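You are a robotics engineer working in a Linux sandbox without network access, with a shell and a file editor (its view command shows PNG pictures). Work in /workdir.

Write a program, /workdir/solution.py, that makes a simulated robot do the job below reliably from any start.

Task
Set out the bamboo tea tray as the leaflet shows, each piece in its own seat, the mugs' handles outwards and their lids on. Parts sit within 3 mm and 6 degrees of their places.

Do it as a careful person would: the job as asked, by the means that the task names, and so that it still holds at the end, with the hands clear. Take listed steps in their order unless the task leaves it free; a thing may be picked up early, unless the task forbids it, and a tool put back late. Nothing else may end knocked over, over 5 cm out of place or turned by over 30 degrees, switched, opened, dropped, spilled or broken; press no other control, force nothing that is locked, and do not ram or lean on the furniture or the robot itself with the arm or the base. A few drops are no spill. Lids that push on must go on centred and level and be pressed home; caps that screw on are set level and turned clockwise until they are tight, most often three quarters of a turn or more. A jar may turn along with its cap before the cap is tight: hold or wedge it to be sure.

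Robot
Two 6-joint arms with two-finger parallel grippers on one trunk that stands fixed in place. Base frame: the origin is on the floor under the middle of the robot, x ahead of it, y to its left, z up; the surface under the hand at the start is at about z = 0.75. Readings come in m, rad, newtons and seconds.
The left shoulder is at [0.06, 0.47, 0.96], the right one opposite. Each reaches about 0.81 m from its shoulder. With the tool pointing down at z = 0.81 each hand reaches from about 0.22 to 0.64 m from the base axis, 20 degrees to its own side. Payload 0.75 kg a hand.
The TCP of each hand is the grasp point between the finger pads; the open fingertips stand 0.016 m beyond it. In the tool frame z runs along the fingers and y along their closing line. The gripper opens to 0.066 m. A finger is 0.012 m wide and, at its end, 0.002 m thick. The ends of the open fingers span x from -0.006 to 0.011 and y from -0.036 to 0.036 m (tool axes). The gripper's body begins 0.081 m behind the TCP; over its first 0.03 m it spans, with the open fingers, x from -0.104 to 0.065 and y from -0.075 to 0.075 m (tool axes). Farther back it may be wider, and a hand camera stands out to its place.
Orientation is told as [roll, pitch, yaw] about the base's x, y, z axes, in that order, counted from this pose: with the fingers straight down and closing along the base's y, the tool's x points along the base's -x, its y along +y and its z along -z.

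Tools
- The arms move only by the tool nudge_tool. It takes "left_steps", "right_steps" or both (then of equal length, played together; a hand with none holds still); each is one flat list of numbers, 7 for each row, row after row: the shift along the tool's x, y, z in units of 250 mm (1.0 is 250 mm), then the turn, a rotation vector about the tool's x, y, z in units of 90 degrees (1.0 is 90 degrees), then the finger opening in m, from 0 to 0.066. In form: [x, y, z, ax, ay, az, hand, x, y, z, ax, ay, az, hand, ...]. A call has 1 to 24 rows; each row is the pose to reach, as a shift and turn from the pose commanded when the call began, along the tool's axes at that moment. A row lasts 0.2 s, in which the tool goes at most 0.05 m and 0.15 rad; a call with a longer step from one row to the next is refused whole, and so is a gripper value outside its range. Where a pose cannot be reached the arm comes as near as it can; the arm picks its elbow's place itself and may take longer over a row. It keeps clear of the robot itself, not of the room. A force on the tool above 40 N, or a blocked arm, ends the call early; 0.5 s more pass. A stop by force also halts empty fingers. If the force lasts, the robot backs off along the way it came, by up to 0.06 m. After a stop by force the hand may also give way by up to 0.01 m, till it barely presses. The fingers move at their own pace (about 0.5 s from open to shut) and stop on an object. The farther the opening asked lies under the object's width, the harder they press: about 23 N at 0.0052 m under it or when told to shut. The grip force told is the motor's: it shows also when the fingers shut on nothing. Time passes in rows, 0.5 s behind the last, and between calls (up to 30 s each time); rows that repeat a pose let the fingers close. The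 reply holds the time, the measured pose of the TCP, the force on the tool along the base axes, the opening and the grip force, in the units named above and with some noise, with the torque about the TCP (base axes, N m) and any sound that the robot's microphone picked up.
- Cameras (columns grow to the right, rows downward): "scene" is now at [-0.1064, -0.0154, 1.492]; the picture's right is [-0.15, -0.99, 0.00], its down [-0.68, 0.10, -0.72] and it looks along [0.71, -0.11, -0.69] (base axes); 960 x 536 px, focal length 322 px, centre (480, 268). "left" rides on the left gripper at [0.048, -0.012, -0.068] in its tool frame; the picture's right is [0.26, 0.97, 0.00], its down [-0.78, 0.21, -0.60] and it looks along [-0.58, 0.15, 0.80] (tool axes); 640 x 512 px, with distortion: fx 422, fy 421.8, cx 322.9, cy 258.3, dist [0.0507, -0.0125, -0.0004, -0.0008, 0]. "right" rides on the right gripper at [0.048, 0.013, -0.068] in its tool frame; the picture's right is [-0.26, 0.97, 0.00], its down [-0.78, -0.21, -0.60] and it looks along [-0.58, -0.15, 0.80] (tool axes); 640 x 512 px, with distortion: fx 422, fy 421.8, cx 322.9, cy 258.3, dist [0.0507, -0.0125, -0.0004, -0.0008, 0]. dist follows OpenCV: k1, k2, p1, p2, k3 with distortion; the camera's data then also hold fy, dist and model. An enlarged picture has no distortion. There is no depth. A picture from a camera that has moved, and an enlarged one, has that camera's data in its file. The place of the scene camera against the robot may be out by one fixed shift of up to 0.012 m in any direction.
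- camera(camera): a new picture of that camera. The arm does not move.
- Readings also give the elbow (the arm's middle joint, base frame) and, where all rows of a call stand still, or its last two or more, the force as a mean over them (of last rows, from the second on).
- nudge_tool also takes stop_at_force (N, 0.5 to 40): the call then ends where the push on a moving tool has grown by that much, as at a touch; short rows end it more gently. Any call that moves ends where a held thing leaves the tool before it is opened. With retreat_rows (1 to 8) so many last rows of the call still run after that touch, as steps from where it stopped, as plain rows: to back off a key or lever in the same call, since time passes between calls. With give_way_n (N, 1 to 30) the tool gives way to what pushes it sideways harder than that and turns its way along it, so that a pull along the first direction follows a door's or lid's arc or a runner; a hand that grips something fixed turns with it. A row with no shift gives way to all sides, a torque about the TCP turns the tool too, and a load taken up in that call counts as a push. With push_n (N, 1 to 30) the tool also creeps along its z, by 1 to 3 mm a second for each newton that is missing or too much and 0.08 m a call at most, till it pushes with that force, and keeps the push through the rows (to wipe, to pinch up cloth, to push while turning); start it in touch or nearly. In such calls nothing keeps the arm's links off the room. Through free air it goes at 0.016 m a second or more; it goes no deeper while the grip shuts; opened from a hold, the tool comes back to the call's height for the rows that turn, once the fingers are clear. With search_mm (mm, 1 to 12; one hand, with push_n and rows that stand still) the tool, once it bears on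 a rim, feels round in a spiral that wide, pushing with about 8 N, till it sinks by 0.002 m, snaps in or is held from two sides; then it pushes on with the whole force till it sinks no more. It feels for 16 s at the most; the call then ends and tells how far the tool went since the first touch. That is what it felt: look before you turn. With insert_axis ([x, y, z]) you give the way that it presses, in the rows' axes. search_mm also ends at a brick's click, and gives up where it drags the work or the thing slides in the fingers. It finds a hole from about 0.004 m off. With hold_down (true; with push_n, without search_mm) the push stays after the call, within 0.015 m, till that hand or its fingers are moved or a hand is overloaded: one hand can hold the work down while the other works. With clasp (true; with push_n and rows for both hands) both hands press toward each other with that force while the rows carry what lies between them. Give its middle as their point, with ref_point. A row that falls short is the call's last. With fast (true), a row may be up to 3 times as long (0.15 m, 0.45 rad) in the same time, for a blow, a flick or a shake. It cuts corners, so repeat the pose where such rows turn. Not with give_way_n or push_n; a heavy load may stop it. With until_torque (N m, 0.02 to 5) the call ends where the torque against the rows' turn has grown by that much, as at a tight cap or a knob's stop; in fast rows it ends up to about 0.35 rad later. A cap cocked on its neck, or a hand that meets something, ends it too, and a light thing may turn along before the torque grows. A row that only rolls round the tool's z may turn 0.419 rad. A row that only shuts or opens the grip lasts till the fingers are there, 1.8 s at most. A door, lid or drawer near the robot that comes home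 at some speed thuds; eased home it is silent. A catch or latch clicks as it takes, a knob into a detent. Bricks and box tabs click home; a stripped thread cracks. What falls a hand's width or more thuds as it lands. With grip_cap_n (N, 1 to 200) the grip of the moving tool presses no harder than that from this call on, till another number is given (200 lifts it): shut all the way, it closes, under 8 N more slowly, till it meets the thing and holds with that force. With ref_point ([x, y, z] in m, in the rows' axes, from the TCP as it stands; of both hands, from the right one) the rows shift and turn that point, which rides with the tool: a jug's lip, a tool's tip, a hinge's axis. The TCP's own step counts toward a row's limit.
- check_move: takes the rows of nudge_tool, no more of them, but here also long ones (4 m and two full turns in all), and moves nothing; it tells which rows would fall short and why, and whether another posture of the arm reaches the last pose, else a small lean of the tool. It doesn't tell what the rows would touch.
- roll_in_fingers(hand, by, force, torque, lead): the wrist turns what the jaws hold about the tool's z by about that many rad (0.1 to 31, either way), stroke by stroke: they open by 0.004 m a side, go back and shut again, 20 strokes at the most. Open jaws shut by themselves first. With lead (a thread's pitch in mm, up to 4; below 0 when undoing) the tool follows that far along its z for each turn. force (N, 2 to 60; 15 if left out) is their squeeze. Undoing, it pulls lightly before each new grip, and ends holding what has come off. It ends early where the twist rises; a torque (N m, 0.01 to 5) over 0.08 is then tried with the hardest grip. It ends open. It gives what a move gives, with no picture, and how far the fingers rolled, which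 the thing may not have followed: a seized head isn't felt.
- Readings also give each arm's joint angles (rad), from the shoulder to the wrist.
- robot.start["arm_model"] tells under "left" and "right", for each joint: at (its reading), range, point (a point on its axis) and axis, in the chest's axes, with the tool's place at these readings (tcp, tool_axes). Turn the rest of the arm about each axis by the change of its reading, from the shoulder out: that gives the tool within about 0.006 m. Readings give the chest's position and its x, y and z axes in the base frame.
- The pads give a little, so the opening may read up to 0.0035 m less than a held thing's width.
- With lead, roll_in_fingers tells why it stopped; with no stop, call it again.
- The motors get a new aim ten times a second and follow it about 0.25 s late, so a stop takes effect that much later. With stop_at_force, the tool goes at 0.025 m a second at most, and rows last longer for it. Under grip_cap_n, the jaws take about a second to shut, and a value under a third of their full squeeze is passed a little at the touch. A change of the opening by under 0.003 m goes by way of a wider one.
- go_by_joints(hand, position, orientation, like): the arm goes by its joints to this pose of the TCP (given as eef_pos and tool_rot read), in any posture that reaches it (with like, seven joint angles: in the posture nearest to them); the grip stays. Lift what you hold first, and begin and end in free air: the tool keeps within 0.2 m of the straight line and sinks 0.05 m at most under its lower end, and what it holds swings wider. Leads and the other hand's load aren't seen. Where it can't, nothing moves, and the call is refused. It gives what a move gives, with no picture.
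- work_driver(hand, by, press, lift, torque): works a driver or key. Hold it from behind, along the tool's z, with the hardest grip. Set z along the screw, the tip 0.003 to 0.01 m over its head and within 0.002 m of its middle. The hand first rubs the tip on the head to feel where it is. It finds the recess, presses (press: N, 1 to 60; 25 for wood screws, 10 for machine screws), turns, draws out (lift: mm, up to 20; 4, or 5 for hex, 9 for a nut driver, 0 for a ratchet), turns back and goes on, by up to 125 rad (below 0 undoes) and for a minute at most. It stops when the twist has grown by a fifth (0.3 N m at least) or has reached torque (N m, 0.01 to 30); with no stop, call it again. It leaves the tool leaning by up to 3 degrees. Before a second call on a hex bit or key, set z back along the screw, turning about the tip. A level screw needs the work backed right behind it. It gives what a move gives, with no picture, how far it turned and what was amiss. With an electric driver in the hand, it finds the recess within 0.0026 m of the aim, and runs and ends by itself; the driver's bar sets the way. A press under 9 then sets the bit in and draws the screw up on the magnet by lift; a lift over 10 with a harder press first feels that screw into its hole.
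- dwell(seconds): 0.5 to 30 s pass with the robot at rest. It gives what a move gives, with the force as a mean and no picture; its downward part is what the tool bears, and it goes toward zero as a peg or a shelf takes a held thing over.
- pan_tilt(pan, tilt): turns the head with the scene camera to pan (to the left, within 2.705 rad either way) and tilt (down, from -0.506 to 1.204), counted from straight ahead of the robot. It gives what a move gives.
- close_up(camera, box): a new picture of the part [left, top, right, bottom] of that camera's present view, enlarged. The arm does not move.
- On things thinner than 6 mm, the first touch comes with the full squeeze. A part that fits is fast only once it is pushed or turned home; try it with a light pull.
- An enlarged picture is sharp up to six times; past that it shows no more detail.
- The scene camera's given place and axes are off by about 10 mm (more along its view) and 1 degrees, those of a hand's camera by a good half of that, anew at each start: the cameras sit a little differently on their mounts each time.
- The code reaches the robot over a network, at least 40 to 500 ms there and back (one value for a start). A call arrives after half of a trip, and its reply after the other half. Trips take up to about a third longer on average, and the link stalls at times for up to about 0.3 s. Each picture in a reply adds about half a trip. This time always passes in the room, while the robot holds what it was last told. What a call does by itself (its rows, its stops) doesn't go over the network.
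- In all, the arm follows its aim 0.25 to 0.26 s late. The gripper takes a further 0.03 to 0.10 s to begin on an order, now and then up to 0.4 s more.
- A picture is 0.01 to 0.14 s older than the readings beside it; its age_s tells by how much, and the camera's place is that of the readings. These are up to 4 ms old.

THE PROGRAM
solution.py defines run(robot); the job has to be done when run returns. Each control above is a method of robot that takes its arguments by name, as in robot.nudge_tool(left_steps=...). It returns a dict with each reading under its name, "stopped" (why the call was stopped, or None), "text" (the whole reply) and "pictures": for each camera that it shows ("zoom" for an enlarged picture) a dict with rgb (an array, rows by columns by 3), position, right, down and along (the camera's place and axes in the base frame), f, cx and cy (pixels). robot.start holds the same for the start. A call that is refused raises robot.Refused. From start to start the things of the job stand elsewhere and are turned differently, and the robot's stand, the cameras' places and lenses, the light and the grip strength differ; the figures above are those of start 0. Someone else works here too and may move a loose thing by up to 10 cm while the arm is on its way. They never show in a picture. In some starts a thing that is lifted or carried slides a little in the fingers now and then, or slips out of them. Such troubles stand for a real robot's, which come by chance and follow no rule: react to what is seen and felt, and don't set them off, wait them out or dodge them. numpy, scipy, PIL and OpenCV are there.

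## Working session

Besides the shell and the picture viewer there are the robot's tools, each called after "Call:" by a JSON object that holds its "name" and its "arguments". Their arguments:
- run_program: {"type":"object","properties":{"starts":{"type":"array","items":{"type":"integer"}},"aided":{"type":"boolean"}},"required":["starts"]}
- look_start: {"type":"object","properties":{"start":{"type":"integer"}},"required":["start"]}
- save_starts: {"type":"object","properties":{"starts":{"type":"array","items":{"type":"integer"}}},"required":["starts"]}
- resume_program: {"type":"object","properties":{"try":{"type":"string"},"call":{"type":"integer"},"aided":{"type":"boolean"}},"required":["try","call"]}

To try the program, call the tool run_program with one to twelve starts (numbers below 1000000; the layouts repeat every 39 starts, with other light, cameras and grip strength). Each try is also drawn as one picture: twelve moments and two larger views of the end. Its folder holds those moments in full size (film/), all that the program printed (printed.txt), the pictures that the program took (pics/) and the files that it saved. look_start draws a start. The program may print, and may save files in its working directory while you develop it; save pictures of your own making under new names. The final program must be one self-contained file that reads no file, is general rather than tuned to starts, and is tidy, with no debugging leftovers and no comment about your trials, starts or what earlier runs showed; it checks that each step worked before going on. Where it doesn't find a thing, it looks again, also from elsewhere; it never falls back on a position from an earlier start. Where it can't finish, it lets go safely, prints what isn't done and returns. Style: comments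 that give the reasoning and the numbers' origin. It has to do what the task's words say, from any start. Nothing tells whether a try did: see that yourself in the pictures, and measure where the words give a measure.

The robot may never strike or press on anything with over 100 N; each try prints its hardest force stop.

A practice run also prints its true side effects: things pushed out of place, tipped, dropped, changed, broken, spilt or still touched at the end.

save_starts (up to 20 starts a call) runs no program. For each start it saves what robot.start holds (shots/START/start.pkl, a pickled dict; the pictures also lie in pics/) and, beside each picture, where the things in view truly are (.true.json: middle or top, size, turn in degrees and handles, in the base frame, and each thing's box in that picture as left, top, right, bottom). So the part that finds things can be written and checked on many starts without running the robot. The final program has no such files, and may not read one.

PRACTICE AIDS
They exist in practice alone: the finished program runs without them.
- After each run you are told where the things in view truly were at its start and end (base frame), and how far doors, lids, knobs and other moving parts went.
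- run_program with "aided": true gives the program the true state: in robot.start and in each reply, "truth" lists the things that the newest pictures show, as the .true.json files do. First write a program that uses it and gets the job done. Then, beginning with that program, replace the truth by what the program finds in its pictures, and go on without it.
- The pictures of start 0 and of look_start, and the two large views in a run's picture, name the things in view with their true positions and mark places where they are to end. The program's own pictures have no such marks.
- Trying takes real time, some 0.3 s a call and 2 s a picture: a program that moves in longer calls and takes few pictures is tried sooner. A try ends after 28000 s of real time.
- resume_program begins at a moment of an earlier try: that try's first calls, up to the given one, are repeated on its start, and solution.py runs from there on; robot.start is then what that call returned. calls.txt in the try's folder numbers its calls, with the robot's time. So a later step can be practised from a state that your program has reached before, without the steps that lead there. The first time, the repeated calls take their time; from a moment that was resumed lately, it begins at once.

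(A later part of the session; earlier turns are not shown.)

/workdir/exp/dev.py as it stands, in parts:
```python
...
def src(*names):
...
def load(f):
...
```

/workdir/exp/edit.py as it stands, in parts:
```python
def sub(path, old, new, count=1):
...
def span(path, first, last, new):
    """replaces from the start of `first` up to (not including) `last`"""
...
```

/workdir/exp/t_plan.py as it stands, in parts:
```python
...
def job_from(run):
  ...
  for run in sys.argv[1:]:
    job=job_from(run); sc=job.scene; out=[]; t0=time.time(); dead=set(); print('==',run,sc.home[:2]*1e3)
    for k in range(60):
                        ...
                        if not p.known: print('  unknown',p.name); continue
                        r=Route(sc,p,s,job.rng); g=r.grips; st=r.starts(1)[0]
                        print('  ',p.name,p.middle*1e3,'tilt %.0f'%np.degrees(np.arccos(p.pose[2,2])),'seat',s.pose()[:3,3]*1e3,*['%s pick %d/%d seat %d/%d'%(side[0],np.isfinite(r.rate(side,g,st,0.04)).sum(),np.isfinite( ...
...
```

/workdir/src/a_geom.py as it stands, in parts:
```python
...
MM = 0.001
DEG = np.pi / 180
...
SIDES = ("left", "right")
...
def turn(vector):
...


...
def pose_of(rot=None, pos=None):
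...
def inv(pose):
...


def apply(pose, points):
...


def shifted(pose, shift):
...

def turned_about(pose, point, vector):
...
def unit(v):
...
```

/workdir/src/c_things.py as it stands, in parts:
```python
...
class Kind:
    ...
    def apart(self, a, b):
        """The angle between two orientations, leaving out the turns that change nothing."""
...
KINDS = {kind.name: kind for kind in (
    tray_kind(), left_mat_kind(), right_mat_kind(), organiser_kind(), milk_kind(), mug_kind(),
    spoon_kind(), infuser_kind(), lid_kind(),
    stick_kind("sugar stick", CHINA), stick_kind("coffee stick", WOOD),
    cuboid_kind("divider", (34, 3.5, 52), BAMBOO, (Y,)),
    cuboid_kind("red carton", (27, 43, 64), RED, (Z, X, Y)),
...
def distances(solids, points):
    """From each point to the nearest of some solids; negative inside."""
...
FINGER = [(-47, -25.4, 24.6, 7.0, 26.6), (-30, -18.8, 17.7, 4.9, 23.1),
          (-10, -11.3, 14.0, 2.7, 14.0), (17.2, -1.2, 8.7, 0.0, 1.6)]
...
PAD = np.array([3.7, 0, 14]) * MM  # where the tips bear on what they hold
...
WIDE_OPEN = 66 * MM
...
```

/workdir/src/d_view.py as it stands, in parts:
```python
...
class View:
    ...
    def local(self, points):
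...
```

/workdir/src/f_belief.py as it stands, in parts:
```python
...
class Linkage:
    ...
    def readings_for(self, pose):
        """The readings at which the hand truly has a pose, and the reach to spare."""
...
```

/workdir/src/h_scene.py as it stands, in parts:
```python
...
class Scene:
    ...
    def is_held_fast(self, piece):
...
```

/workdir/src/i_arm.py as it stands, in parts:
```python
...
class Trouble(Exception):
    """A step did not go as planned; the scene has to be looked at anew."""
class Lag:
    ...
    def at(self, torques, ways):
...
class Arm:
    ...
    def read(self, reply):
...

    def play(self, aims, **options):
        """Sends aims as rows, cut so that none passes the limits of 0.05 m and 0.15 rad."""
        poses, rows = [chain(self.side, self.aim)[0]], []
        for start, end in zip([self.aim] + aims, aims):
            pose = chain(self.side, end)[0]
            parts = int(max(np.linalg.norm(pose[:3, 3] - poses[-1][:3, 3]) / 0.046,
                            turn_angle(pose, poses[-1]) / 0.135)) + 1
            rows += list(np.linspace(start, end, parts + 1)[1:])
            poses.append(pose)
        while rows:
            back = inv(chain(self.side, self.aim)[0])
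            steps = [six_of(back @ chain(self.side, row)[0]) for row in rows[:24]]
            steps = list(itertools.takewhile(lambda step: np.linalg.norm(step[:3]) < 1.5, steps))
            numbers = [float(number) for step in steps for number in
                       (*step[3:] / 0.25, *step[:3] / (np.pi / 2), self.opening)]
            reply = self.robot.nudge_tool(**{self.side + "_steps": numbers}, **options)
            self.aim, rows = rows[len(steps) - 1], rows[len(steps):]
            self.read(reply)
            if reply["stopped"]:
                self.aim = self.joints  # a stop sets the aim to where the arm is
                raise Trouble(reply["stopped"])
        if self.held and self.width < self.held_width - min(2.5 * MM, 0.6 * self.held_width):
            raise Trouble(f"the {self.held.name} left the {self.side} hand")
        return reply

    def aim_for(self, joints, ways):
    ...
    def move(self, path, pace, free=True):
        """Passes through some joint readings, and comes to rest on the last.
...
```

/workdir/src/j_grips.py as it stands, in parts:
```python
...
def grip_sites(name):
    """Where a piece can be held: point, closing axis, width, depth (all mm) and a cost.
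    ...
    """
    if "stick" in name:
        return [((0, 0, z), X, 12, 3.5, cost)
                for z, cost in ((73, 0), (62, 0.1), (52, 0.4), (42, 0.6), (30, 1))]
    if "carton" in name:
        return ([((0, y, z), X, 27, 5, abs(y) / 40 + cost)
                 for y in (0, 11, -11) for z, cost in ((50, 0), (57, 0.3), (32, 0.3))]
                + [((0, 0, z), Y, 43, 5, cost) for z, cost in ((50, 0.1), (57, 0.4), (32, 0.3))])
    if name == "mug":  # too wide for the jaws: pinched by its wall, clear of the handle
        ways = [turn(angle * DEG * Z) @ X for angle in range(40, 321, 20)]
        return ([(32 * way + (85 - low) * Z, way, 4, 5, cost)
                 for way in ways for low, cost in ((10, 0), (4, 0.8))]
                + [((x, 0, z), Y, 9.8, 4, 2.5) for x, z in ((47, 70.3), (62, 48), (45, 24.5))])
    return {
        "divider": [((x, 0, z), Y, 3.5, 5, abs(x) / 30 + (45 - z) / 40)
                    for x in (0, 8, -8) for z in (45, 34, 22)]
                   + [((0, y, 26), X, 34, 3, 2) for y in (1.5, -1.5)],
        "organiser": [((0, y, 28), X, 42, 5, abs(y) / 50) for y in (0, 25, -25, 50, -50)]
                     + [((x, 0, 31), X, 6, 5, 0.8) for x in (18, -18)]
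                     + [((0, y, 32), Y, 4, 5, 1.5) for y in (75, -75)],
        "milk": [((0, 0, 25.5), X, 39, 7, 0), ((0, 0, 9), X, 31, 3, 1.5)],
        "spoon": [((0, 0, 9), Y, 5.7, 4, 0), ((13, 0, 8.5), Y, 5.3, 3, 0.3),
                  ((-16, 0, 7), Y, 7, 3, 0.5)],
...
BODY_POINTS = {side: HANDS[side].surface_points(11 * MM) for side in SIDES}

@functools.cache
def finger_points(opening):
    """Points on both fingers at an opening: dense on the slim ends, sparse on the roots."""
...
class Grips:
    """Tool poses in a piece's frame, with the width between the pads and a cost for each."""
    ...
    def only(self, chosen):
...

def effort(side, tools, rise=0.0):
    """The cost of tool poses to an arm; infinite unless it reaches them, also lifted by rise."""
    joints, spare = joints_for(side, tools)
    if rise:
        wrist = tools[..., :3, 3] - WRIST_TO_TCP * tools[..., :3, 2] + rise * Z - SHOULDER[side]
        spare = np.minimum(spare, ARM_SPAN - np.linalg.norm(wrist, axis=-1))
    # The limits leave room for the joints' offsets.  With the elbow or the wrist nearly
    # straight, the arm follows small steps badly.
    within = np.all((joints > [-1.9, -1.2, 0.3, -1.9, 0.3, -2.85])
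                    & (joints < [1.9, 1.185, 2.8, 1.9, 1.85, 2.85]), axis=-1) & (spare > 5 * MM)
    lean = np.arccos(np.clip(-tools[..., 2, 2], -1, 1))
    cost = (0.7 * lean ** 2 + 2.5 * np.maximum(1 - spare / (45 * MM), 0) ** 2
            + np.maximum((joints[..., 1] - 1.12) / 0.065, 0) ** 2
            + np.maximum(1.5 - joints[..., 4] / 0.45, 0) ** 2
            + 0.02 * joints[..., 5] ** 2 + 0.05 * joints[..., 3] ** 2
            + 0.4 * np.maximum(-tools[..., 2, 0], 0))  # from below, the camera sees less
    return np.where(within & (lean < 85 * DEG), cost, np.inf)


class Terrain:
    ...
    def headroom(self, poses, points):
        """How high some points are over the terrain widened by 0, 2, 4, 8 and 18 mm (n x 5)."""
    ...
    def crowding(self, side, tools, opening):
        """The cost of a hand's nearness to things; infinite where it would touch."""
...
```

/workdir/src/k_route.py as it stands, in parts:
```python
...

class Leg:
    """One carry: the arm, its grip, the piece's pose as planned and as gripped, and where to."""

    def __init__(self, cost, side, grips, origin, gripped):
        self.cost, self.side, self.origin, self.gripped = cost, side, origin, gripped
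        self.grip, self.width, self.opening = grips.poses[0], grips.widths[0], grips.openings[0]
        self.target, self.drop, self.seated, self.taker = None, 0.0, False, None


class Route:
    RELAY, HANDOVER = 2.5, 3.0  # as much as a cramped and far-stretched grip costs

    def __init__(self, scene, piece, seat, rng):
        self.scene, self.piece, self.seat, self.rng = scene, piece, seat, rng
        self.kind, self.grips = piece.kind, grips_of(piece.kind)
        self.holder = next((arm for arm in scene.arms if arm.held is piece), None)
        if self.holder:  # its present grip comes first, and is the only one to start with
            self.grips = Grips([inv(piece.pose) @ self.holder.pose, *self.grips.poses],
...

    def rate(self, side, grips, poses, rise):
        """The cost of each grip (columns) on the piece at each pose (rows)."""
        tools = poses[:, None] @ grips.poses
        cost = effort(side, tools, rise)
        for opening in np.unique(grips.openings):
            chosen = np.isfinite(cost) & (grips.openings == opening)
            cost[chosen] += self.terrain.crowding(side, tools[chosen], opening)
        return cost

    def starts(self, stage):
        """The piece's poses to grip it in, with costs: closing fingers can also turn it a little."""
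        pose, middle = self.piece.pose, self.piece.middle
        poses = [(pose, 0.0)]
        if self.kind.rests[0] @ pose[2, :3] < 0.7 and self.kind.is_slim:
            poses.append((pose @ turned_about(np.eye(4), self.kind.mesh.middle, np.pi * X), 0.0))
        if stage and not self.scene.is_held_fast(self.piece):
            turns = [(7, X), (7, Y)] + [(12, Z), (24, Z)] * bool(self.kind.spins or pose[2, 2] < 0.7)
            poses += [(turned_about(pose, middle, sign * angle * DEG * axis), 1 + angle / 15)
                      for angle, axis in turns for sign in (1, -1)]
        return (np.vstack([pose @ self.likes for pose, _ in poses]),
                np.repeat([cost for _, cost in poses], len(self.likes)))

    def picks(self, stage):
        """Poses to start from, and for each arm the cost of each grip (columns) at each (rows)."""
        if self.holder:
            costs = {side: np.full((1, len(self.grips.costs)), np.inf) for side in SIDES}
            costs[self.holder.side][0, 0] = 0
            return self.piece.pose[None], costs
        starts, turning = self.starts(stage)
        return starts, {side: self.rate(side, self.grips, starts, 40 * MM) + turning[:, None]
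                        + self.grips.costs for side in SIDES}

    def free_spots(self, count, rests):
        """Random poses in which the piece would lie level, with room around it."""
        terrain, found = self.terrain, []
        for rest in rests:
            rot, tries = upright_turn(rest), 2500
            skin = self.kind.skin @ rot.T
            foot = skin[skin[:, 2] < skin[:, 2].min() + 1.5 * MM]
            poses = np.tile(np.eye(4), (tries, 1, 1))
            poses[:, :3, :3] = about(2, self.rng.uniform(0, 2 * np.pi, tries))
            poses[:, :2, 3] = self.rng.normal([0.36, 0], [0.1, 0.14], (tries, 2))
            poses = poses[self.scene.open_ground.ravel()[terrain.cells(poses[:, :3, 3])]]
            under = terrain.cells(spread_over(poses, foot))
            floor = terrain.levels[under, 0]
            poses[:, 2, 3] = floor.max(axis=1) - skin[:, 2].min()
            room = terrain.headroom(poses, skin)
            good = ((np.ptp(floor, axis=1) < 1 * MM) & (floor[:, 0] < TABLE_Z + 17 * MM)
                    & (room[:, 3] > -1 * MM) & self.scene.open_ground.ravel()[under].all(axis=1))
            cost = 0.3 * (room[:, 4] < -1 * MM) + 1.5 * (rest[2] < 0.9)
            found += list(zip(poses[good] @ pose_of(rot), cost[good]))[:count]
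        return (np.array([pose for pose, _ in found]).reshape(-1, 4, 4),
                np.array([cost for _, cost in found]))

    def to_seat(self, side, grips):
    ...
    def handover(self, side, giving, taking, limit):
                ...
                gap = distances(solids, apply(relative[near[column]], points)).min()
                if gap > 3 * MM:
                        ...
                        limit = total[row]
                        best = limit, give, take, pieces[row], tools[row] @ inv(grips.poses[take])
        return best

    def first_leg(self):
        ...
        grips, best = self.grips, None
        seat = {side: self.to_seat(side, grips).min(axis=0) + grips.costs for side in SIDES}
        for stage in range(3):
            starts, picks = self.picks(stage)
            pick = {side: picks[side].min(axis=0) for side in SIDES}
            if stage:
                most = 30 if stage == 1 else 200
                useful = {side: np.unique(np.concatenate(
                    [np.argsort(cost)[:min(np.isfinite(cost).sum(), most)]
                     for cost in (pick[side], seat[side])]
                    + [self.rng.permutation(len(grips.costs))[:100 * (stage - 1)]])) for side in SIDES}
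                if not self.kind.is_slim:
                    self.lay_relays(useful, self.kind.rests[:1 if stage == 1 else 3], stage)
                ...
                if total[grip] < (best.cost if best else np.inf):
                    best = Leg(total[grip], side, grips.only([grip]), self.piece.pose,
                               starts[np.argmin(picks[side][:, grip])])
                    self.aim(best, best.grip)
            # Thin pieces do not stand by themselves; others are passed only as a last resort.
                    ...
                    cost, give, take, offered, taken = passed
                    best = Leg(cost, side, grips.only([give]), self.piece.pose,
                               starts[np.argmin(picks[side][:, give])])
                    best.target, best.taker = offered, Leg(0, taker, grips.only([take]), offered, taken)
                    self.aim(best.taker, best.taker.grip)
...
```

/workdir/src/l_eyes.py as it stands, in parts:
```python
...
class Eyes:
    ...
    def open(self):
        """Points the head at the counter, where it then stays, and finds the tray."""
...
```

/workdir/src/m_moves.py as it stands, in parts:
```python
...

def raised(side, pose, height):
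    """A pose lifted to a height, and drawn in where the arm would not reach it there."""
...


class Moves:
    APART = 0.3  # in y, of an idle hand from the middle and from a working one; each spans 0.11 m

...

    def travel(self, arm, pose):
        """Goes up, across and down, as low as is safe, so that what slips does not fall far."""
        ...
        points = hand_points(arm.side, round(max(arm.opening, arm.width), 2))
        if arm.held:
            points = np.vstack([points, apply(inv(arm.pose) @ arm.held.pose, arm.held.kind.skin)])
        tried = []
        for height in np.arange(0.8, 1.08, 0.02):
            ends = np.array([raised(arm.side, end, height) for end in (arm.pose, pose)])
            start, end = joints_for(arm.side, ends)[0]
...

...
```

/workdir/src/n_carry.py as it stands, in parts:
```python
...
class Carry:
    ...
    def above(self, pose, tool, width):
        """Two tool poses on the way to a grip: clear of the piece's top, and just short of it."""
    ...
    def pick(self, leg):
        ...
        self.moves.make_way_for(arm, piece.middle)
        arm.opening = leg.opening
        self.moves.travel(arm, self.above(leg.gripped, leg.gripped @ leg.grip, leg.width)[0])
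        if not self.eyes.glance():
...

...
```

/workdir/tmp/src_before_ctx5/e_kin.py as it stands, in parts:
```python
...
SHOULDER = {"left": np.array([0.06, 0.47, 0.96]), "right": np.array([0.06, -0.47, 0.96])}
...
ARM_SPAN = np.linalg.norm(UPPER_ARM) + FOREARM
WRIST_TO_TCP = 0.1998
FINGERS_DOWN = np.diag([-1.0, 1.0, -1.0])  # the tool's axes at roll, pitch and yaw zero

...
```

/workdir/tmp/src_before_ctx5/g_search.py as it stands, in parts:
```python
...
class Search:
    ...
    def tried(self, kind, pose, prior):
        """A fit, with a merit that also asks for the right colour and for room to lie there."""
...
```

View /workdir/tmp/a.png

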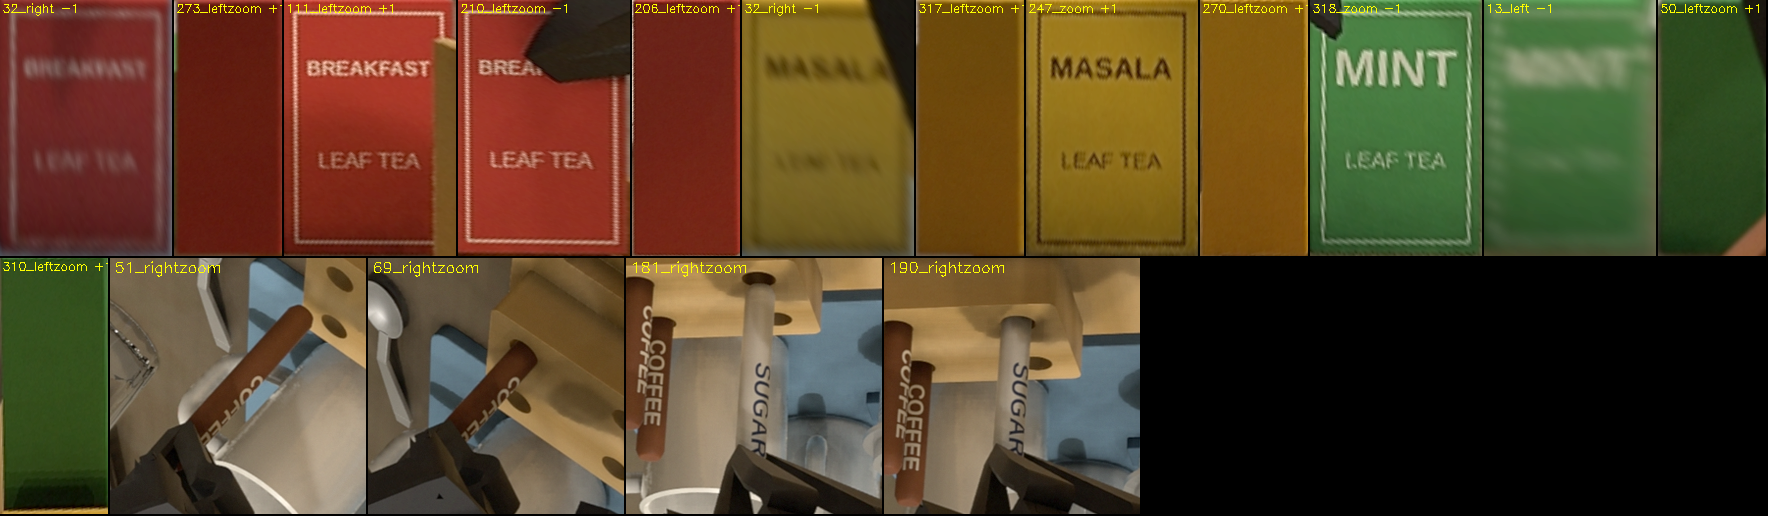

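```bash
cd /workdir && cp -r src tmp/src_before_ctx6 && sed -n 1,112p src/a_geom.py | grep -n "^def \|^import\|^from\|^[A-Z]" && python3 - <<'E'
exec(open('/workdir/exp/edit.py').read())
# --- guards
sub('i_arm.py','''            reply = self.robot.nudge_tool(**{self.side + "_steps": numbers}, **options)
            self.aim, rows = rows[len(steps) - 1], rows[len(steps):]
            self.read(reply)
            if reply["stopped"]:
                self.aim = self.joints  # a stop sets the aim to where the arm is
                raise Trouble(reply["stopped"])
''','''            try:
                reply = self.robot.nudge_tool(**{self.side + "_steps": numbers})
            except self.robot.Refused as refusal:
                raise Trouble(str(refusal)) from None
            self.aim, rows = rows[len(steps) - 1], rows[len(steps):]
            self.read(reply)
            # A joint trails by 0.03 rad at most; a stop or a pose out of reach moves the aim itself.
            if reply["stopped"] or np.abs(self.joints - self.aim).max() > 0.09:
                self.aim = self.joints
                raise Trouble(reply["stopped"] or f"the {self.side} arm did not follow")
''')
sub('i_arm.py','def play(self, aims, **options):','def play(self, aims):')
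sub('i_arm.py','''            raise Trouble(f"the {self.held.name} left the {self.side} hand")
        return reply
''','''            raise Trouble(f"the {self.held.name} left the {self.side} hand")
''')
sub('e_kin.py','''FINGERS_DOWN =''','''# The joints' ranges, less what their aims may lie beyond them.
JOINT_RANGE = np.array([[-3.0, -1.75, 0.1, -3.0, -1.75, -3.0], [3.0, 1.2, 3.0, 3.0, 2.1, 3.0]])
FINGERS_DOWN =''')
span('m_moves.py','def raised(side','class Moves','''def hoisted(arm, pose, height):
    """Joint readings from a pose straight up to a height, drawn in and tipped where the arm must."""
    rise, path = max(height - pose[2, 3], 0), []
    for lift in np.linspace(0, rise, int(np.ceil(rise / 0.09)) + 1):
        wrist = pose[:3, 3] + lift * Z - WRIST_TO_TCP * pose[:3, 2] - SHOULDER[arm.side]
        over = np.linalg.norm(wrist[:2]) - np.sqrt((ARM_SPAN - 3 * MM) ** 2 - wrist[2] ** 2)
        inward = max(over, 0) * unit(wrist * [1, 1, 0])
        path.append(arm.linkage.readings_for(shifted(pose, lift * Z - inward))[0])
    return list(np.clip(np.unwrap(path, axis=0), *JOINT_RANGE))


''')
span('m_moves.py','''            ends = np.array([raised(''','''        if arm.held:
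            arm.held.loosen''','''            up, down = (hoisted(arm, end, height) for end in (arm.pose, pose))
            across = np.linspace(up[-1], down[-1], int(np.abs(down[-1] - up[-1]).max() / 0.04) + 2)
            tools = np.array([arm.linkage.at(joints)[0] for joints in across])
            tried.append((terrain.headroom(tools, points)[:, 4].min(), up[1:] + down[::-1]))
            if tried[-1][0] > 15 * MM:
                break
        arm.move(max(tried, key=lambda entry: entry[0])[1], Arm.TRAVEL)
''')
# --- turned starts
span('k_route.py','    def rate(self','    def free_spots','''    def rate(self, side, grips, poses, rise):
        """The cost of each grip (columns) on the piece at each pose (rows)."""
        return self.rate_tools(side, poses[:, None] @ grips.poses, grips.openings, rise)

    def rate_tools(self, side, tools, openings, rise):
        cost = effort(side, tools, rise)
        for opening in np.unique(openings):
            chosen = np.isfinite(cost) & (openings == opening)
            cost[chosen] += self.terrain.crowding(side, tools[chosen], opening)
        return cost

    def picks(self, stage):
        """Tool poses to start with (rows) for each grip (columns), their openings and each arm's costs.

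        Closing fingers can also turn a loose piece a little, if they start wider apart.
        """
        grips, pose = self.grips, self.piece.pose
        if self.holder:
            costs = {side: np.full((1, len(grips.costs)), np.inf) for side in SIDES}
            costs[self.holder.side][0, 0] = 0
            return (pose @ grips.poses)[None], grips.openings[None], costs
        poses = pose @ self.likes
        if self.kind.name == "divider" and pose[2, 2] < 0.7:  # either end may go down
            poses = np.vstack([poses, poses @ turned_about(np.eye(4), self.kind.mesh.middle, np.pi * X)])
        turns = [0 * Z]
        if stage and not self.scene.is_held_fast(self.piece):
            swivels = self.kind.mass < 0.1 and bool(self.kind.spins or pose[2, 2] < 0.7)
            turns += [sign * way * DEG for way in [7 * X, 7 * Y] + [16 * Z] * swivels for sign in (1, -1)]
        square = poses[:, None] @ grips.poses @ pose_of(pos=PAD)
        tools = np.tile(square, (len(turns), 1, 1, 1))
        tools[..., :3, :3] = np.vstack([turn(way) @ square[..., :3, :3] for way in turns])
        tools = tools @ pose_of(pos=-PAD)
        angles = np.repeat(np.linalg.norm(turns, axis=1), len(poses))[:, None]
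        openings = np.minimum(grips.openings + 8 * MM * (angles > 10 * DEG), WIDE_OPEN).round(4)
        extra = grips.costs + (angles > 0) + angles / (15 * DEG)
        return tools, openings, {side: self.rate_tools(side, tools, openings, 40 * MM) + extra
                                 for side in SIDES}

''')
span('k_route.py','class Leg:','class Route','''class Leg:
    """One carry: the arm, its grip, the piece's pose as planned and as gripped, and where to."""

    def __init__(self, cost, side, grips, origin, tool):
        self.cost, self.side, self.origin = cost, side, origin
        self.grip, self.width, self.opening = grips.poses[0], grips.widths[0], grips.openings[0]
        self.gripped, self.first_opening = tool @ inv(self.grip), self.opening
        self.target, self.drop, self.seated, self.taker = None, 0.0, False, None


''')
sub('k_route.py','best = limit, give, take, pieces[row], tools[row] @ inv(grips.poses[take])','best = limit, give, take, pieces[row], tools[row]')
sub('k_route.py','''        seat = {side: self.to_seat(side, grips).min(axis=0) + grips.costs for side in SIDES}
        for stage in range(3):
            starts, picks = self.picks(stage)
''','''        seat = {side: self.to_seat(side, grips).min(axis=0) + grips.costs for side in SIDES}

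        def leg_for(cost, side, grip):
            row = np.argmin(picks[side][:, grip])
            leg = Leg(cost, side, grips.only([grip]), self.piece.pose, tools[row, grip])
            leg.first_opening = openings[row, grip]
            return leg

        for stage in range(3):
            tools, openings, picks = self.picks(stage)
''')
sub('k_route.py','''                    best = Leg(total[grip], side, grips.only([grip]), self.piece.pose,
                               starts[np.argmin(picks[side][:, grip])])
''','''                    best = leg_for(total[grip], side, grip)
''')
sub('k_route.py','''                    best = Leg(cost, side, grips.only([give]), self.piece.pose,
                               starts[np.argmin(picks[side][:, give])])
''','''                    best = leg_for(cost, side, give)
''')
sub('n_carry.py','''        arm.opening = leg.opening
        self.moves.travel(arm, self.above(''','''        arm.opening = leg.first_opening
        self.moves.travel(arm, self.above(''')
sub('exp/t_plan.py',"st=r.starts(1)[0]","st=p.pose@r.likes")
sub('exp/t_plan.py',"    job=job_from(run); sc=job.scene;","    job=job_from(run); sc=job.scene; sc.tray.local[0,3]-=float(os.environ.get('PULL',0))*MM;")
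E
V=1 python3 exp/t_plan.py 014_start10 014_start13 008_start0 008_start5 008_start7 2>&1 | cut -c1-900
```

```text
1:import collections
2:import contextlib
3:import copy
4:import functools
5:import itertools
7:import cv2
8:import numpy as np
9:from scipy.spatial import Delaunay
10:from scipy.spatial.transform import Rotation
12:MM = 0.001
13:DEG = np.pi / 180
14:X, Y, Z = np.eye(3)
15:TABLE_Z = 0.75
16:SIDES = ("left", "right")
24:def turn(vector):
28:def turn_vector(rot):
32:def turn_angle(a, b):
37:def pose_of(rot=None, pos=None):
46:def inv(pose):
54:def apply(pose, points):
58:def shifted(pose, shift):
64:def turned_about(pose, point, vector):
69:def small_pose(six):
74:def six_of(pose):
78:def between(a, b, part):
84:def skew(v):
88:def twist_map(pose):
97:def unit(v):
101:def wrapped(angle):
105:def upright_turn(axis):
== 014_start10 [424. 100.]
  unknown divider
org:R4.9 w42 10>10 relay | org:L0.3 w42 10>10 | cof:L1.1 w12 40>40 | cof:R5.1 w12 50>40 H L0.0 w12 30>20 | sug:L0.5 w12 30>30 | sug:L2.7 w12 60>60 | div:R5.8 w4 30>40 H L0.0 w4 30>40 | mil:R0.3 w39 20>20 | mil:R0.2 w39 10>10 | NONE ['divider'] | red:R2.5 w27 0>0 relay | red:L0.0 w27 0>0 | yel:R3.0 w27 51>50 | gre:R3.2 w27 51>50 | spo:L0.4 w6 1>0 | spo:L2.5 w6 5>0 | mug:L0.1 w4 0>0 | mug:L1.2 w4 2>10 | inf:L0.1 w56 10>10 | inf:L0.0 w56 0>0 | lid:L0.1 w16 10>10 | lid:L0.5 w16 20>20 17s
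== 014_start13 [ 502. -100.]
   mug [707. 141. 792.] tilt 0 seat [440.  -4. 758.] l pick 0/0 seat 103/116 r pick 0/0 seat 109/109
org:R1.1 w42 30>30 | cof:R1.4 w12 50>50 | cof:R2.8 w12 50>50 d8 | sug:R0.9 w12 40>40 | sug:R1.5 w12 50>50 | div:R0.6 w4 31>30 | div:R0.3 w4 21>20 | mil:R0.2 w39 19>20 | mil:R0.1 w39 1>0 | red:R2.0 w27 40>40 | yel:R0.9 w27 40>40 | gre:R3.2 w43 41>40 d22 | spo:R0.3 w6 1>0 | spo:L3.3 w6 9>10 relay | spo:R0.4 w6 0>0 | mug:L3.4 w4 10>10 relay | mug:R0.0 w4 0>0 | NONE ['mug'] | inf:L2.8 w56 20>20 relay | inf:R0.0 w56 0>0 | lid:R0.1 w16 15>0 19s
== 008_start0 [547.  13.]
   divider [ 494. -214.  783.] tilt 1 seat [623. -15. 760.] l pick 0/0 seat 0/0 r pick 208/221 seat 0/0
   red carton [ 712. -139.  780.] tilt 0 seat [622.  60. 760.] l pick 0/0 seat 37/111 r pick 0/14 seat 0/0
   yellow carton [ 411. -468.  761.] tilt 90 seat [623.  10. 760.] l pick 0/0 seat 0/0 r pick 48/80 seat 0/0
   spoon [624. 331. 769.] tilt 1 seat [498. -11. 761.] l pick 20/20 seat 0/30 r pick 0/0 seat 0/41
org:R6.0 w4 50>50 | cof:R5.1 w12 20>40 H L0.0 w12 30>50 | cof:R5.2 w12 20>40 H L0.0 w12 30>50 | sug:R5.1 w12 15>40 H L0.0 w12 30>50 | sug:R5.1 w12 50>40 H L0.0 w12 30>20 | div:R6.8 w4 21>40 H L0.0 w4 30>50 | mil:R1.0 w39 30>30 | mil:R0.3 w39 20>20 | NONE ['divider'] | gre:R3.1 w43 50>50 | NONE ['red carton', 'yellow carton'] | spo:L3.1 w5 10>10 | mug:L3.9 w4 20>20 relay | mug:R0.0 w4 0>0 | mug:L0.4 w4 5>10 | NONE ['spoon'] | inf:L1.5 w56 31>50 | inf:L0.1 w56 10>10 | lid:R0.2 w16 10>10 | lid:L0.2 w16 0>20 30s
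== 008_start5 [587.  84.]
   milk [ 531. -251.  770.] tilt 1 seat [677. -45. 756.] l pick 0/0 seat 0/0 r pick 332/471 seat 0/0
   green carton [ 612. -156.  789.] tilt 0 seat [663.  30. 760.] l pick 0/0 seat 0/0 r pick 101/116 seat 0/0
   spoon [671. 401. 769.] tilt 1 seat [539.  61. 761.] l pick 10/10 seat 0/38 r pick 0/0 seat 0/0
org:R11.5 w4 31>40 H L0.0 w4 38>40 | cof:R5.1 w12 20>40 H L0.0 w12 30>50 | cof:R5.5 w12 20>40 H L0.0 w12 30>50 | sug:L1.9 w12 50>50 | sug:R5.2 w12 50>40 H L0.0 w12 30>20 | div:R5.9 w4 19>40 H L0.0 w4 30>50 | div:R8.2 w4 20>40 H L0.0 w4 40>60 d16 | mil:R1.1 w39 18>40 | NONE ['milk'] | red:R5.3 w43 10>10 relay | red:L2.3 w43 50>50 d15 | yel:R5.9 w43 11>10 relay | yel:L3.1 w43 60>60 d15 | NONE ['green carton'] | spo:L1.6 w5 34>10 | mug:L4.3 w4 20>20 | mug:L2.8 w4 20>20 | NONE ['spoon'] | inf:L1.0 w56 30>30 | inf:L0.2 w56 10>10 | lid:L0.6 w16 23>40 | lid:L0.1 w16 10>10 32s
== 008_start7 [520.   1.]
org:R8.5 w4 20>40 H L0.0 w4 38>50 | cof:R5.1 w12 20>40 H L0.0 w12 30>50 | cof:R5.2 w12 20>40 H L0.0 w12 30>50 | sug:R3.5 w12 60>60 | sug:R5.1 w12 50>40 H L0.0 w12 30>20 | div:R6.1 w4 21>40 H L0.0 w4 30>50 | div:R2.9 w4 38>40 | mil:R0.7 w39 20>20 | mil:R0.2 w39 10>10 | red:L2.3 w43 50>50 d15 | yel:R6.8 w27 20>20 relay | yel:R4.0 w43 60>60 d15 | gre:R2.7 w43 51>50 d15 | spo:L1.9 w5 10>10 | spo:L6.1 w6 19>20 relay | spo:R1.8 w5 10>10 | mug:L2.7 w4 10>10 relay | mug:R0.0 w4 0>0 | mug:L0.8 w4 9>10 | inf:L1.4 w56 40>40 | inf:L0.1 w56 10>10 | lid:L0.9 w16 40>40 | lid:L0.1 w16 0>0 16s
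```

```bash
cd /workdir && python3 - <<'E'
import json,glob,numpy as np
far=[]
for s in range(20):
    T=json.load(open(glob.glob('/workdir/shots/%d/pics/*scene.true.json'%s)[0]))
    T=T if isinstance(T,list) else T.get('things',T)
    for t in T:
        c=np.array(t['centre'][:2]); d=[c-[0.06,y] for y in (0.47,-0.47)]; k=np.argmin(np.linalg.norm(d,axis=1)); r=np.linalg.norm(d[k])
        if r>0.6 and 'tray' != t['name'][-4:]: far.append((round(r,3),s,t['name'].split()[-1],c.tolist(),round(np.degrees(np.arctan2(d[k][1],d[k][0]))),t.get('turn',t.get('turned',t.get('yaw')))))
for f in sorted(far)[::-1]: print(f)
exec(open('/workdir/exp/dev.py').read(),globals()); src('a_geom','c_mesh','c_things','d_view','e_kin','j_grips')
k=KINDS['mug']
for low,depth in ((10,5),(4,5),(3,4)):
  for shift in (0,10,20):
    row=[]
    for lean in range(0,71,10):
        axis=turn(180*DEG*Z)@X; best=9
        for sh in (shift,-shift):
          point=32*(turn(sh*DEG*Z)@axis)+(85-low)*Z; point=point+axis*(32-point@axis)*0.5
          along=turn(lean*DEG*axis)@-Z; rot=np.column_stack([np.cross(axis,along),axis,along])
          pose=pose_of(rot,(point-rot@[PAD[0]/MM,0,FINGER[-1][0]-depth])*MM)
          best=min(best,-distances(k.solids,apply(pose,finger_points(4*MM))).min()*1e3)
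        row.append(round(best,1))
    print(low,shift,row)
E
```

```text
(np.float64(0.733), 14, 'mug', [0.705, 0.122], -28, 33.0)
(np.float64(0.717), 0, 'carton', [0.701, -0.148], 27, 21.0)
(np.float64(0.715), 11, 'portion', [0.662, -0.084], 33, -48.0)
(np.float64(0.711), 13, 'mug', [0.693, 0.146], -27, 99.0)
(np.float64(0.701), 18, 'organiser', [0.641, -0.078], 34, -71.0)
(np.float64(0.681), 11, 'mug', [0.691, 0.213], -22, -81.0)
(np.float64(0.681), 5, 'organiser', [0.69, -0.212], 22, -90.0)
(np.float64(0.67), 3, 'carton', [0.666, -0.185], 25, 56.0)
(np.float64(0.659), 1, 'mug', [0.627, 0.135], -31, -107.0)
(np.float64(0.653), 8, 'carton', [0.622, -0.137], 31, 77.0)
(np.float64(0.65), 5, 'mug', [0.708, 0.521], 5, 110.0)
(np.float64(0.649), 4, 'carton', [0.671, -0.25], 20, -50.0)
(np.float64(0.648), 5, 'mug', [0.696, 0.346], -11, 0.0)
(np.float64(0.647), 15, 'mug', [0.643, 0.189], -26, -78.0)
(np.float64(0.64), 7, 'spoon', [0.685, 0.333], -12, -110.0)
(np.float64(0.639), 9, 'mug', [0.638, 0.198], -25, -75.0)
(np.float64(0.63), 6, 'spoon', [0.681, 0.362], -10, -175.0)
(np.float64(0.627), 7, 'mug', [0.646, 0.246], -21, 0.0)
(np.float64(0.627), 0, 'mug', [0.646, 0.246], -21, 0.0)
(np.float64(0.626), 4, 'mug', [0.596, 0.146], -31, 0.0)
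(np.float64(0.626), 3, 'mug', [0.596, 0.146], -31, 0.0)
(np.float64(0.623), 19, 'spoon', [0.589, 0.141], -32, -136.0)
(np.float64(0.619), 16, 'mug', [0.638, 0.249], -21, -86.0)
(np.float64(0.613), 4, 'spoon', [0.629, 0.243], -22, 81.0)
(np.float64(0.612), 5, 'carton', [0.615, -0.212], 25, -90.0)
(np.float64(0.607), 5, 'spoon', [0.665, 0.422], -5, -90.0)
(np.float64(0.601), 7, 'organiser', [0.64, -0.312], 15, -90.0)
(np.float64(0.601), 0, 'organiser', [0.64, -0.312], 15, -90.0)
10 0 [np.float64(0.7), np.float64(1.0), np.float64(1.9), np.float64(1.4), np.float64(1.6), np.float64(1.4), np.float64(1.4), np.float64(1.9)]
10 10 [np.float64(1.9), np.float64(1.8), np.float64(1.8), np.float64(1.8), np.float64(1.8), np.float64(1.6), np.float64(1.4), np.float64(1.5)]
10 20 [np.float64(2.0), np.float64(1.5), np.float64(1.6), np.float64(1.8), np.float64(1.9), np.float64(1.9), np.float64(1.6), np.float64(1.6)]
4 0 [np.float64(0.7), np.float64(0.9), np.float64(1.0), np.float64(1.4), np.float64(1.4), np.float64(1.3), np.float64(1.3), np.float64(1.9)]
4 10 [np.float64(1.9), np.float64(1.8), np.float64(1.8), np.float64(1.8), np.float64(1.7), np.float64(1.5), np.float64(1.4), np.float64(1.5)]
4 20 [np.float64(2.0), np.float64(1.5), np.float64(1.6), np.float64(1.8), np.float64(1.5), np.float64(1.6), np.float64(1.6), np.float64(1.6)]
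3 0 [np.float64(0.7), np.float64(0.8), np.float64(0.9), np.float64(1.0), np.float64(1.7), np.float64(1.6), np.float64(1.4), np.float64(1.2)]
3 10 [np.float64(1.9), np.float64(1.9), np.float64(1.7), np.float64(1.7), np.float64(1.7), np.float64(1.7), np.float64(1.4), np.float64(1.4)]
3 20 [np.float64(2.0), np.float64(1.6), np.float64(1.5), np.float64(1.9), np.float64(1.8), np.float64(1.5), np.float64(1.7), np.float64(2.0)]
```

```bash
cd /workdir && python3 - <<'E'
exec(open('/workdir/exp/dev.py').read(),globals()); src('a_geom','c_mesh','c_things','d_view','e_kin','j_grips')
sec=np.array(FINGER)
P=np.array([(x,np.interp(z,sec[:,0],sec[:,3]),z) for z in np.arange(17.2,-47,-0.5) for x in np.linspace(np.interp(z,sec[:,0],sec[:,1]),np.interp(z,sec[:,0],sec[:,2]),15)])
for d in (18,15,12,9):
  for lean in (0,20,-20,30,-30,40,-40,50,-50,60,-60):
    a=lean*DEG  # + : camera side (+x) down
    t=(P[:,0]-3.7)*np.cos(a)-(P[:,2]-17.2)*np.sin(a)*-1; depth=d+(P[:,2]-17.2)*np.cos(a)+(P[:,0]-3.7)*np.sin(a)
    t=(P[:,0]-3.7)*np.cos(a)-(P[:,2]-17.2)*np.sin(a)
    m=depth>0; best=None
    for s in np.arange(-25,25,0.5):
        ri=30-depth[m]*0.025; ro=34-depth[m]*0.026
        if np.abs(t[m]+s).max()>28: continue
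        inner=(np.sqrt(ri**2-(t[m]+s)**2)+P[m,1]); outer=(np.sqrt(ro**2-(t[m]+s)**2)-P[m,1])
        w=outer.max()-inner.min()
        if best is None or w<best[0]: best=(w,s,(outer.max()+inner.min())/2,depth[m][outer.argmax()])
    print(d,lean,'w %.1f shift %.1f r %.1f outer contact depth %.0f'%best if best else None,'span %.0f %.0f'%(t[m].min(),t[m].max()))
E
```

```text
18 0 w 4.4 shift 0.0 r 31.3 outer contact depth 18 span -11 8
18 20 w 4.8 shift -2.5 r 31.1 outer contact depth 19 span -5 17
18 -20 w 5.7 shift 5.5 r 30.6 outer contact depth 20 span -21 5
18 30 w 5.6 shift -6.0 r 30.6 outer contact depth 20 span -4 22
18 -30 w 7.1 shift 10.0 r 29.5 outer contact depth 18 span -29 4
18 40 w 7.0 shift -10.5 r 29.5 outer contact depth 19 span -4 30
18 -40 w 10.9 shift 16.5 r 27.0 outer contact depth 16 span -41 4
18 50 w 10.9 shift -17.5 r 26.7 outer contact depth 16 span -3 42
18 -50 None span -65 3
18 60 None span -2 66
18 -60 None span -70 2
15 0 w 4.4 shift 0.0 r 31.4 outer contact depth 15 span -10 8
15 20 w 4.7 shift -2.0 r 31.3 outer contact depth 16 span -5 15
15 -20 w 5.4 shift 4.5 r 30.9 outer contact depth 16 span -19 5
15 30 w 5.3 shift -4.5 r 30.9 outer contact depth 17 span -4 19
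15 -30 w 6.3 shift 8.0 r 30.2 outer contact depth 17 span -25 4
15 40 w 6.2 shift -8.5 r 30.1 outer contact depth 17 span -4 26
15 -40 w 8.7 shift 13.5 r 28.4 outer contact depth 14 span -35 4
15 50 w 8.7 shift -14.5 r 28.2 outer contact depth 14 span -3 37
15 -50 None span -56 3
15 60 None span -2 66
15 -60 None span -70 2
12 0 w 4.4 shift 0.0 r 31.5 outer contact depth 12 span -9 7
12 20 w 4.6 shift -1.5 r 31.4 outer contact depth 13 span -5 13
12 -20 w 5.0 shift 3.0 r 31.2 outer contact depth 13 span -16 5
12 30 w 4.9 shift -3.5 r 31.2 outer contact depth 14 span -4 17
12 -30 w 5.8 shift 6.0 r 30.7 outer contact depth 14 span -21 4
12 40 w 5.7 shift -7.0 r 30.6 outer contact depth 15 span -4 22
12 -40 w 7.3 shift 11.0 r 29.5 outer contact depth 13 span -30 4
12 50 w 7.2 shift -12.0 r 29.3 outer contact depth 13 span -3 32
12 -50 w 14.3 shift 20.5 r 25.0 outer contact depth 11 span -47 3
12 60 w 17.1 shift -23.5 r 23.2 outer contact depth 10 span -2 51
12 -60 None span -70 2
9 0 w 4.4 shift 0.0 r 31.6 outer contact depth 9 span -8 7
9 20 w 4.5 shift -1.0 r 31.5 outer contact depth 9 span -5 11
9 -20 w 4.8 shift 2.0 r 31.4 outer contact depth 10 span -14 5
9 30 w 4.7 shift -2.5 r 31.4 outer contact depth 10 span -4 14
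9 -30 w 5.2 shift 4.5 r 31.1 outer contact depth 11 span -18 4
9 40 w 5.2 shift -5.0 r 31.1 outer contact depth 12 span -4 19
9 -40 w 6.2 shift 8.5 r 30.3 outer contact depth 11 span -25 4
9 50 w 6.0 shift -9.0 r 30.3 outer contact depth 11 span -3 26
9 -50 w 9.8 shift 16.0 r 27.8 outer contact depth 9 span -39 3
9 60 w 9.8 shift -17.0 r 27.6 outer contact depth 9 span -2 40
9 -60 None span -70 2
```

```bash
cd /workdir && python3 - <<'E'
exec(open('/workdir/exp/edit.py').read())
span('j_grips.py','''        ways = [turn(angle''','''    return {
        "divider"''','''        return [((0, 0, z), turn(angle * DEG * Z) @ X, 4, 3, cost)
                for angle in range(40, 321, 20) for z, cost in ((73, 0), (77.5, 0.8))]
''')
sub('j_grips.py','clear of the handle\n','clear of the handle; see on_wall\n')
span('j_grips.py','@functools.cache\ndef grips_of','def effort','''def on_wall(pose, outward):
    """Moves a grip from the mug's axis to its wall: the pose, and what the wall's curve adds to its width.

    Leaning fingers span a chord of the rim, which is centred here.  The shares of the chord's
    bulge are from fitting the fingers' shape to the wall.
    """
    points, sideways = apply(pose, finger_points(0.0)), np.cross(Z, outward)
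    chord = points[points[:, 2] < 85 * MM] @ sideways
    bulge = np.ptp(chord) ** 2 / (8 * 30 * MM)
    shift = (31.6 * MM - 0.45 * bulge) * outward - 0.4 * (chord.max() + chord.min()) * sideways
    return shifted(pose, shift), 0.6 * bulge


@functools.cache
def grips_of(kind):
    """Every site with every lean about its closing axis, as far as the piece leaves room."""
    found = []
    for point, axis, width, depth, cost in grip_sites(kind.name):
        # For a piece that is alike when turned half round, half the leans say all.
        for lean, sign in itertools.product(range(-170 if kind.spins == 1 else 0, 181, 10), (1, -1)):
            along = turn(lean * DEG * axis) @ -Z
            rot = np.column_stack([np.cross(sign * axis, along), sign * axis, along])
            pose = pose_of(rot, (point - rot @ [PAD[0] / MM, 0, FINGER[-1][0] - depth]) * MM)
            pose, extra = on_wall(pose, axis) if kind.name == "mug" else (pose, 0.0)
            held = round(width * MM + extra, 3 if extra else 4)
            if (extra < 4 * MM
                    and distances(kind.solids, apply(pose, finger_points(held))).min() > -1 * MM
                    and distances(kind.solids, apply(pose, BODY_POINTS["left"])).min() > 5 * MM):
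                found.append((pose, held, cost + 0.3 * (extra / MM) ** 2))
    return Grips(*zip(*found))


''')
sub('k_route.py','''            turns += [sign * way * DEG for way in [7 * X, 7 * Y] + [16 * Z] * swivels for sign in (1, -1)]
''','''            ways = [7 * X, 7 * Y] + [16 * Z] * swivels + [20 * X, 20 * Y] * (light and stage > 1)
            turns += [sign * way * DEG for way in ways for sign in (1, -1)]
''')
sub('k_route.py','''            swivels = self.kind.mass < 0.1 and bool(self.kind.spins or pose[2, 2] < 0.7)
''','''            light = self.kind.mass < 0.1
            swivels = light and bool(self.kind.spins or pose[2, 2] < 0.7)
''')
exec(open('/workdir/exp/dev.py').read(),globals()); src('a_geom','c_mesh','c_things','d_view','e_kin','j_grips')
g=grips_of(KINDS['mug']); print(len(g.costs))
import collections
c=collections.Counter((round(np.degrees(np.arccos(-p[2,2]))*np.sign(-p[2,0])),round(apply(p,PAD)[2]*1e3),round(w*1e3,1),round(k,1)) for p,w,k in zip(g.poses,g.widths,g.costs))
for k in sorted(c): print(k,c[k],end='; ')
E
echo; V=1 python3 exp/t_plan.py 014_start13 014_start11 | cut -c1-900 & 
(PULL=45 V=1 python3 exp/t_plan.py 008_start0 008_start5;  PULL=100 V=1 python3 exp/t_plan.py 008_start5) > tmp/o.txt 2>&1; wait; cut -c1-900 tmp/o.txt
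```

```text
630
(-50, 78, np.float64(7.0), np.float64(3.8)) 30; (-40, 73, np.float64(7.0), np.float64(2.7)) 30; (-40, 78, np.float64(6.0), np.float64(2.1)) 30; (-30, 73, np.float64(6.0), np.float64(1.1)) 30; (-30, 78, np.float64(5.0), np.float64(1.3)) 30; (-20, 73, np.float64(5.0), np.float64(0.4)) 30; (-20, 78, np.float64(5.0), np.float64(1.0)) 30; (-10, 73, np.float64(5.0), np.float64(0.1)) 30; (-10, 78, np.float64(5.0), np.float64(0.9)) 30; (0, 73, np.float64(5.0), np.float64(0.1)) 30; (0, 78, np.float64(4.0), np.float64(0.9)) 30; (10, 73, np.float64(5.0), np.float64(0.1)) 30; (10, 78, np.float64(4.0), np.float64(0.9)) 30; (20, 73, np.float64(5.0), np.float64(0.2)) 30; (20, 78, np.float64(5.0), np.float64(0.9)) 30; (30, 73, np.float64(5.0), np.float64(0.3)) 30; (30, 78, np.float64(5.0), np.float64(0.9)) 30; (40, 73, np.float64(6.0), np.float64(0.9)) 30; (40, 78, np.float64(5.0), np.float64(1.2)) 30; (50, 73, np.float64(7.0), np.float64(2.1)) 30; (50, 78, np.float64(6.0), np.float64(1.8)) 30; 
== 014_start13 [ 502. -100.]
org:R1.1 w42 30>30 | cof:R1.4 w12 50>50 | cof:R2.8 w12 50>50 d8 | sug:R0.9 w12 40>40 | sug:R1.5 w12 50>50 | div:R0.6 w4 31>30 | div:R0.3 w4 21>20 | mil:R0.2 w39 19>20 | mil:R0.1 w39 1>0 | red:R2.0 w27 40>40 | yel:R0.9 w27 40>40 | gre:R3.2 w43 41>40 d22 | spo:R0.3 w6 1>0 | spo:L3.3 w6 9>10 relay | spo:R0.4 w6 0>0 | mug:L4.0 w5 20>20 relay | mug:R0.2 w5 0>0 | mug:L5.5 w6 46>40 | inf:L2.8 w56 20>20 relay | inf:R0.0 w56 0>0 | inf:L0.4 w56 20>20 | lid:R0.1 w16 15>0 | lid:L0.3 w16 21>20 25s
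== 014_start11 [505.   6.]
org:R4.6 w4 30>30 | cof:R5.1 w12 20>40 H L0.0 w12 30>50 | cof:R5.4 w12 20>40 H L0.0 w12 30>50 | sug:R3.7 w12 60>60 d8 | sug:R5.2 w12 50>40 H L0.0 w12 30>20 | div:R5.8 w4 21>40 H L0.0 w4 30>50 | div:R1.5 w4 50>50 | mil:R0.4 w39 20>20 | mil:R7.9 w39 45>50 relay | mil:R0.2 w39 10>10 | red:R4.6 w27 1>0 relay | red:L2.0 w43 40>40 d15 | yel:R4.5 w43 61>60 d15 | gre:R2.1 w27 50>50 | spo:L1.2 w5 10>10 | spo:L4.7 w5 1>0 relay | spo:R1.5 w5 10>10 | mug:L1.9 w5 25>30 | mug:L7.2 w6 40>50 relay | mug:L0.2 w5 0>0 | inf:L1.3 w56 40>40 | inf:L0.0 w56 0>0 | lid:L0.8 w16 40>40 | lid:L0.0 w16 1>0 17s
== 008_start0 [547.  13.]
   red carton [ 712. -139.  780.] tilt 0 seat [577.  60. 760.] l pick 0/0 seat 46/458 r pick 0/14 seat 0/0
org:R3.6 w4 30>30 | cof:R5.1 w12 20>40 H L0.0 w12 30>50 | cof:R5.2 w12 50>40 H L0.0 w12 30>20 | sug:R3.2 w12 54>60 d8 | sug:R5.1 w12 50>40 H L0.0 w12 30>20 | div:R5.9 w4 21>40 H L0.0 w4 30>50 | div:R1.7 w4 49>50 | mil:R0.5 w39 20>20 | mil:R0.2 w39 10>10 | yel:R3.5 w43 30>60 d22 | gre:R2.0 w27 50>50 | NONE ['red carton'] | spo:L0.8 w5 10>10 | spo:L5.8 w7 30>30 relay | spo:R1.6 w5 10>10 | mug:L1.4 w5 30>30 | mug:L0.5 w5 5>10 | inf:L0.9 w56 11>30 | inf:L0.0 w56 0>0 | lid:L0.5 w16 20>40 | lid:L3.5 w16 20>0 39s
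== 008_start5 [587.  84.]
org:R11.5 w4 31>40 H L0.0 w4 38>40 | cof:R5.1 w12 20>40 H L0.0 w12 30>50 | cof:R5.3 w12 50>40 H L0.0 w12 30>20 | sug:L1.9 w12 50>50 | sug:R5.1 w12 50>40 H L0.0 w12 30>20 | div:R5.8 w4 30>40 H L0.0 w4 30>40 | div:R5.9 w4 19>40 H L0.0 w4 30>50 | mil:R1.7 w39 18>40 | mil:R0.6 w39 29>30 | red:R5.1 w43 10>10 relay | red:L1.9 w43 30>30 d15 | yel:R5.1 w43 11>10 relay | yel:L2.3 w43 50>50 d22 | gre:R6.5 w43 30>30 relay | gre:L3.4 w43 60>60 d15 | spo:L0.7 w6 32>0 | spo:L5.5 w5 11>10 | mug:L1.1 w5 30>30 | mug:L1.6 w5 30>30 | inf:L0.5 w56 30>30 | inf:L0.0 w56 0>0 | lid:L0.4 w16 15>30 | lid:L1.0 w16 30>30 15s
== 008_start5 [587.  84.]
   lid [414. 101. 759.] tilt 0 seat [428. 181. 850.] l pick 0/720 seat 832/836 r pick 0/111 seat 48/66
org:R11.6 w4 31>40 H L0.0 w4 38>40 | cof:R5.1 w12 20>40 H L0.0 w12 30>50 | cof:R5.1 w12 50>40 H L0.0 w12 30>20 | sug:L1.9 w12 50>50 | sug:R5.1 w12 20>40 H L0.0 w12 30>50 | div:R5.8 w4 30>40 H L0.0 w4 30>40 | div:R6.1 w4 39>40 H L0.0 w4 40>40 d8 | mil:R0.4 w39 8>30 | mil:R0.3 w39 20>20 | red:R4.1 w43 10>10 relay | red:L1.0 w27 30>30 d8 | yel:R4.4 w43 11>10 relay | yel:L1.6 w43 30>30 d22 | gre:R5.0 w27 60>60 d22 | spo:L0.7 w6 32>0 | spo:L4.7 w7 30>30 relay | spo:L0.3 w6 0>0 | mug:L0.9 w5 20>20 | mug:L1.7 w5 30>30 | inf:L0.4 w56 20>20 | inf:L0.3 w56 0>0 | lid:L0.2 w16 6>20 | NONE ['lid'] 28s
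```

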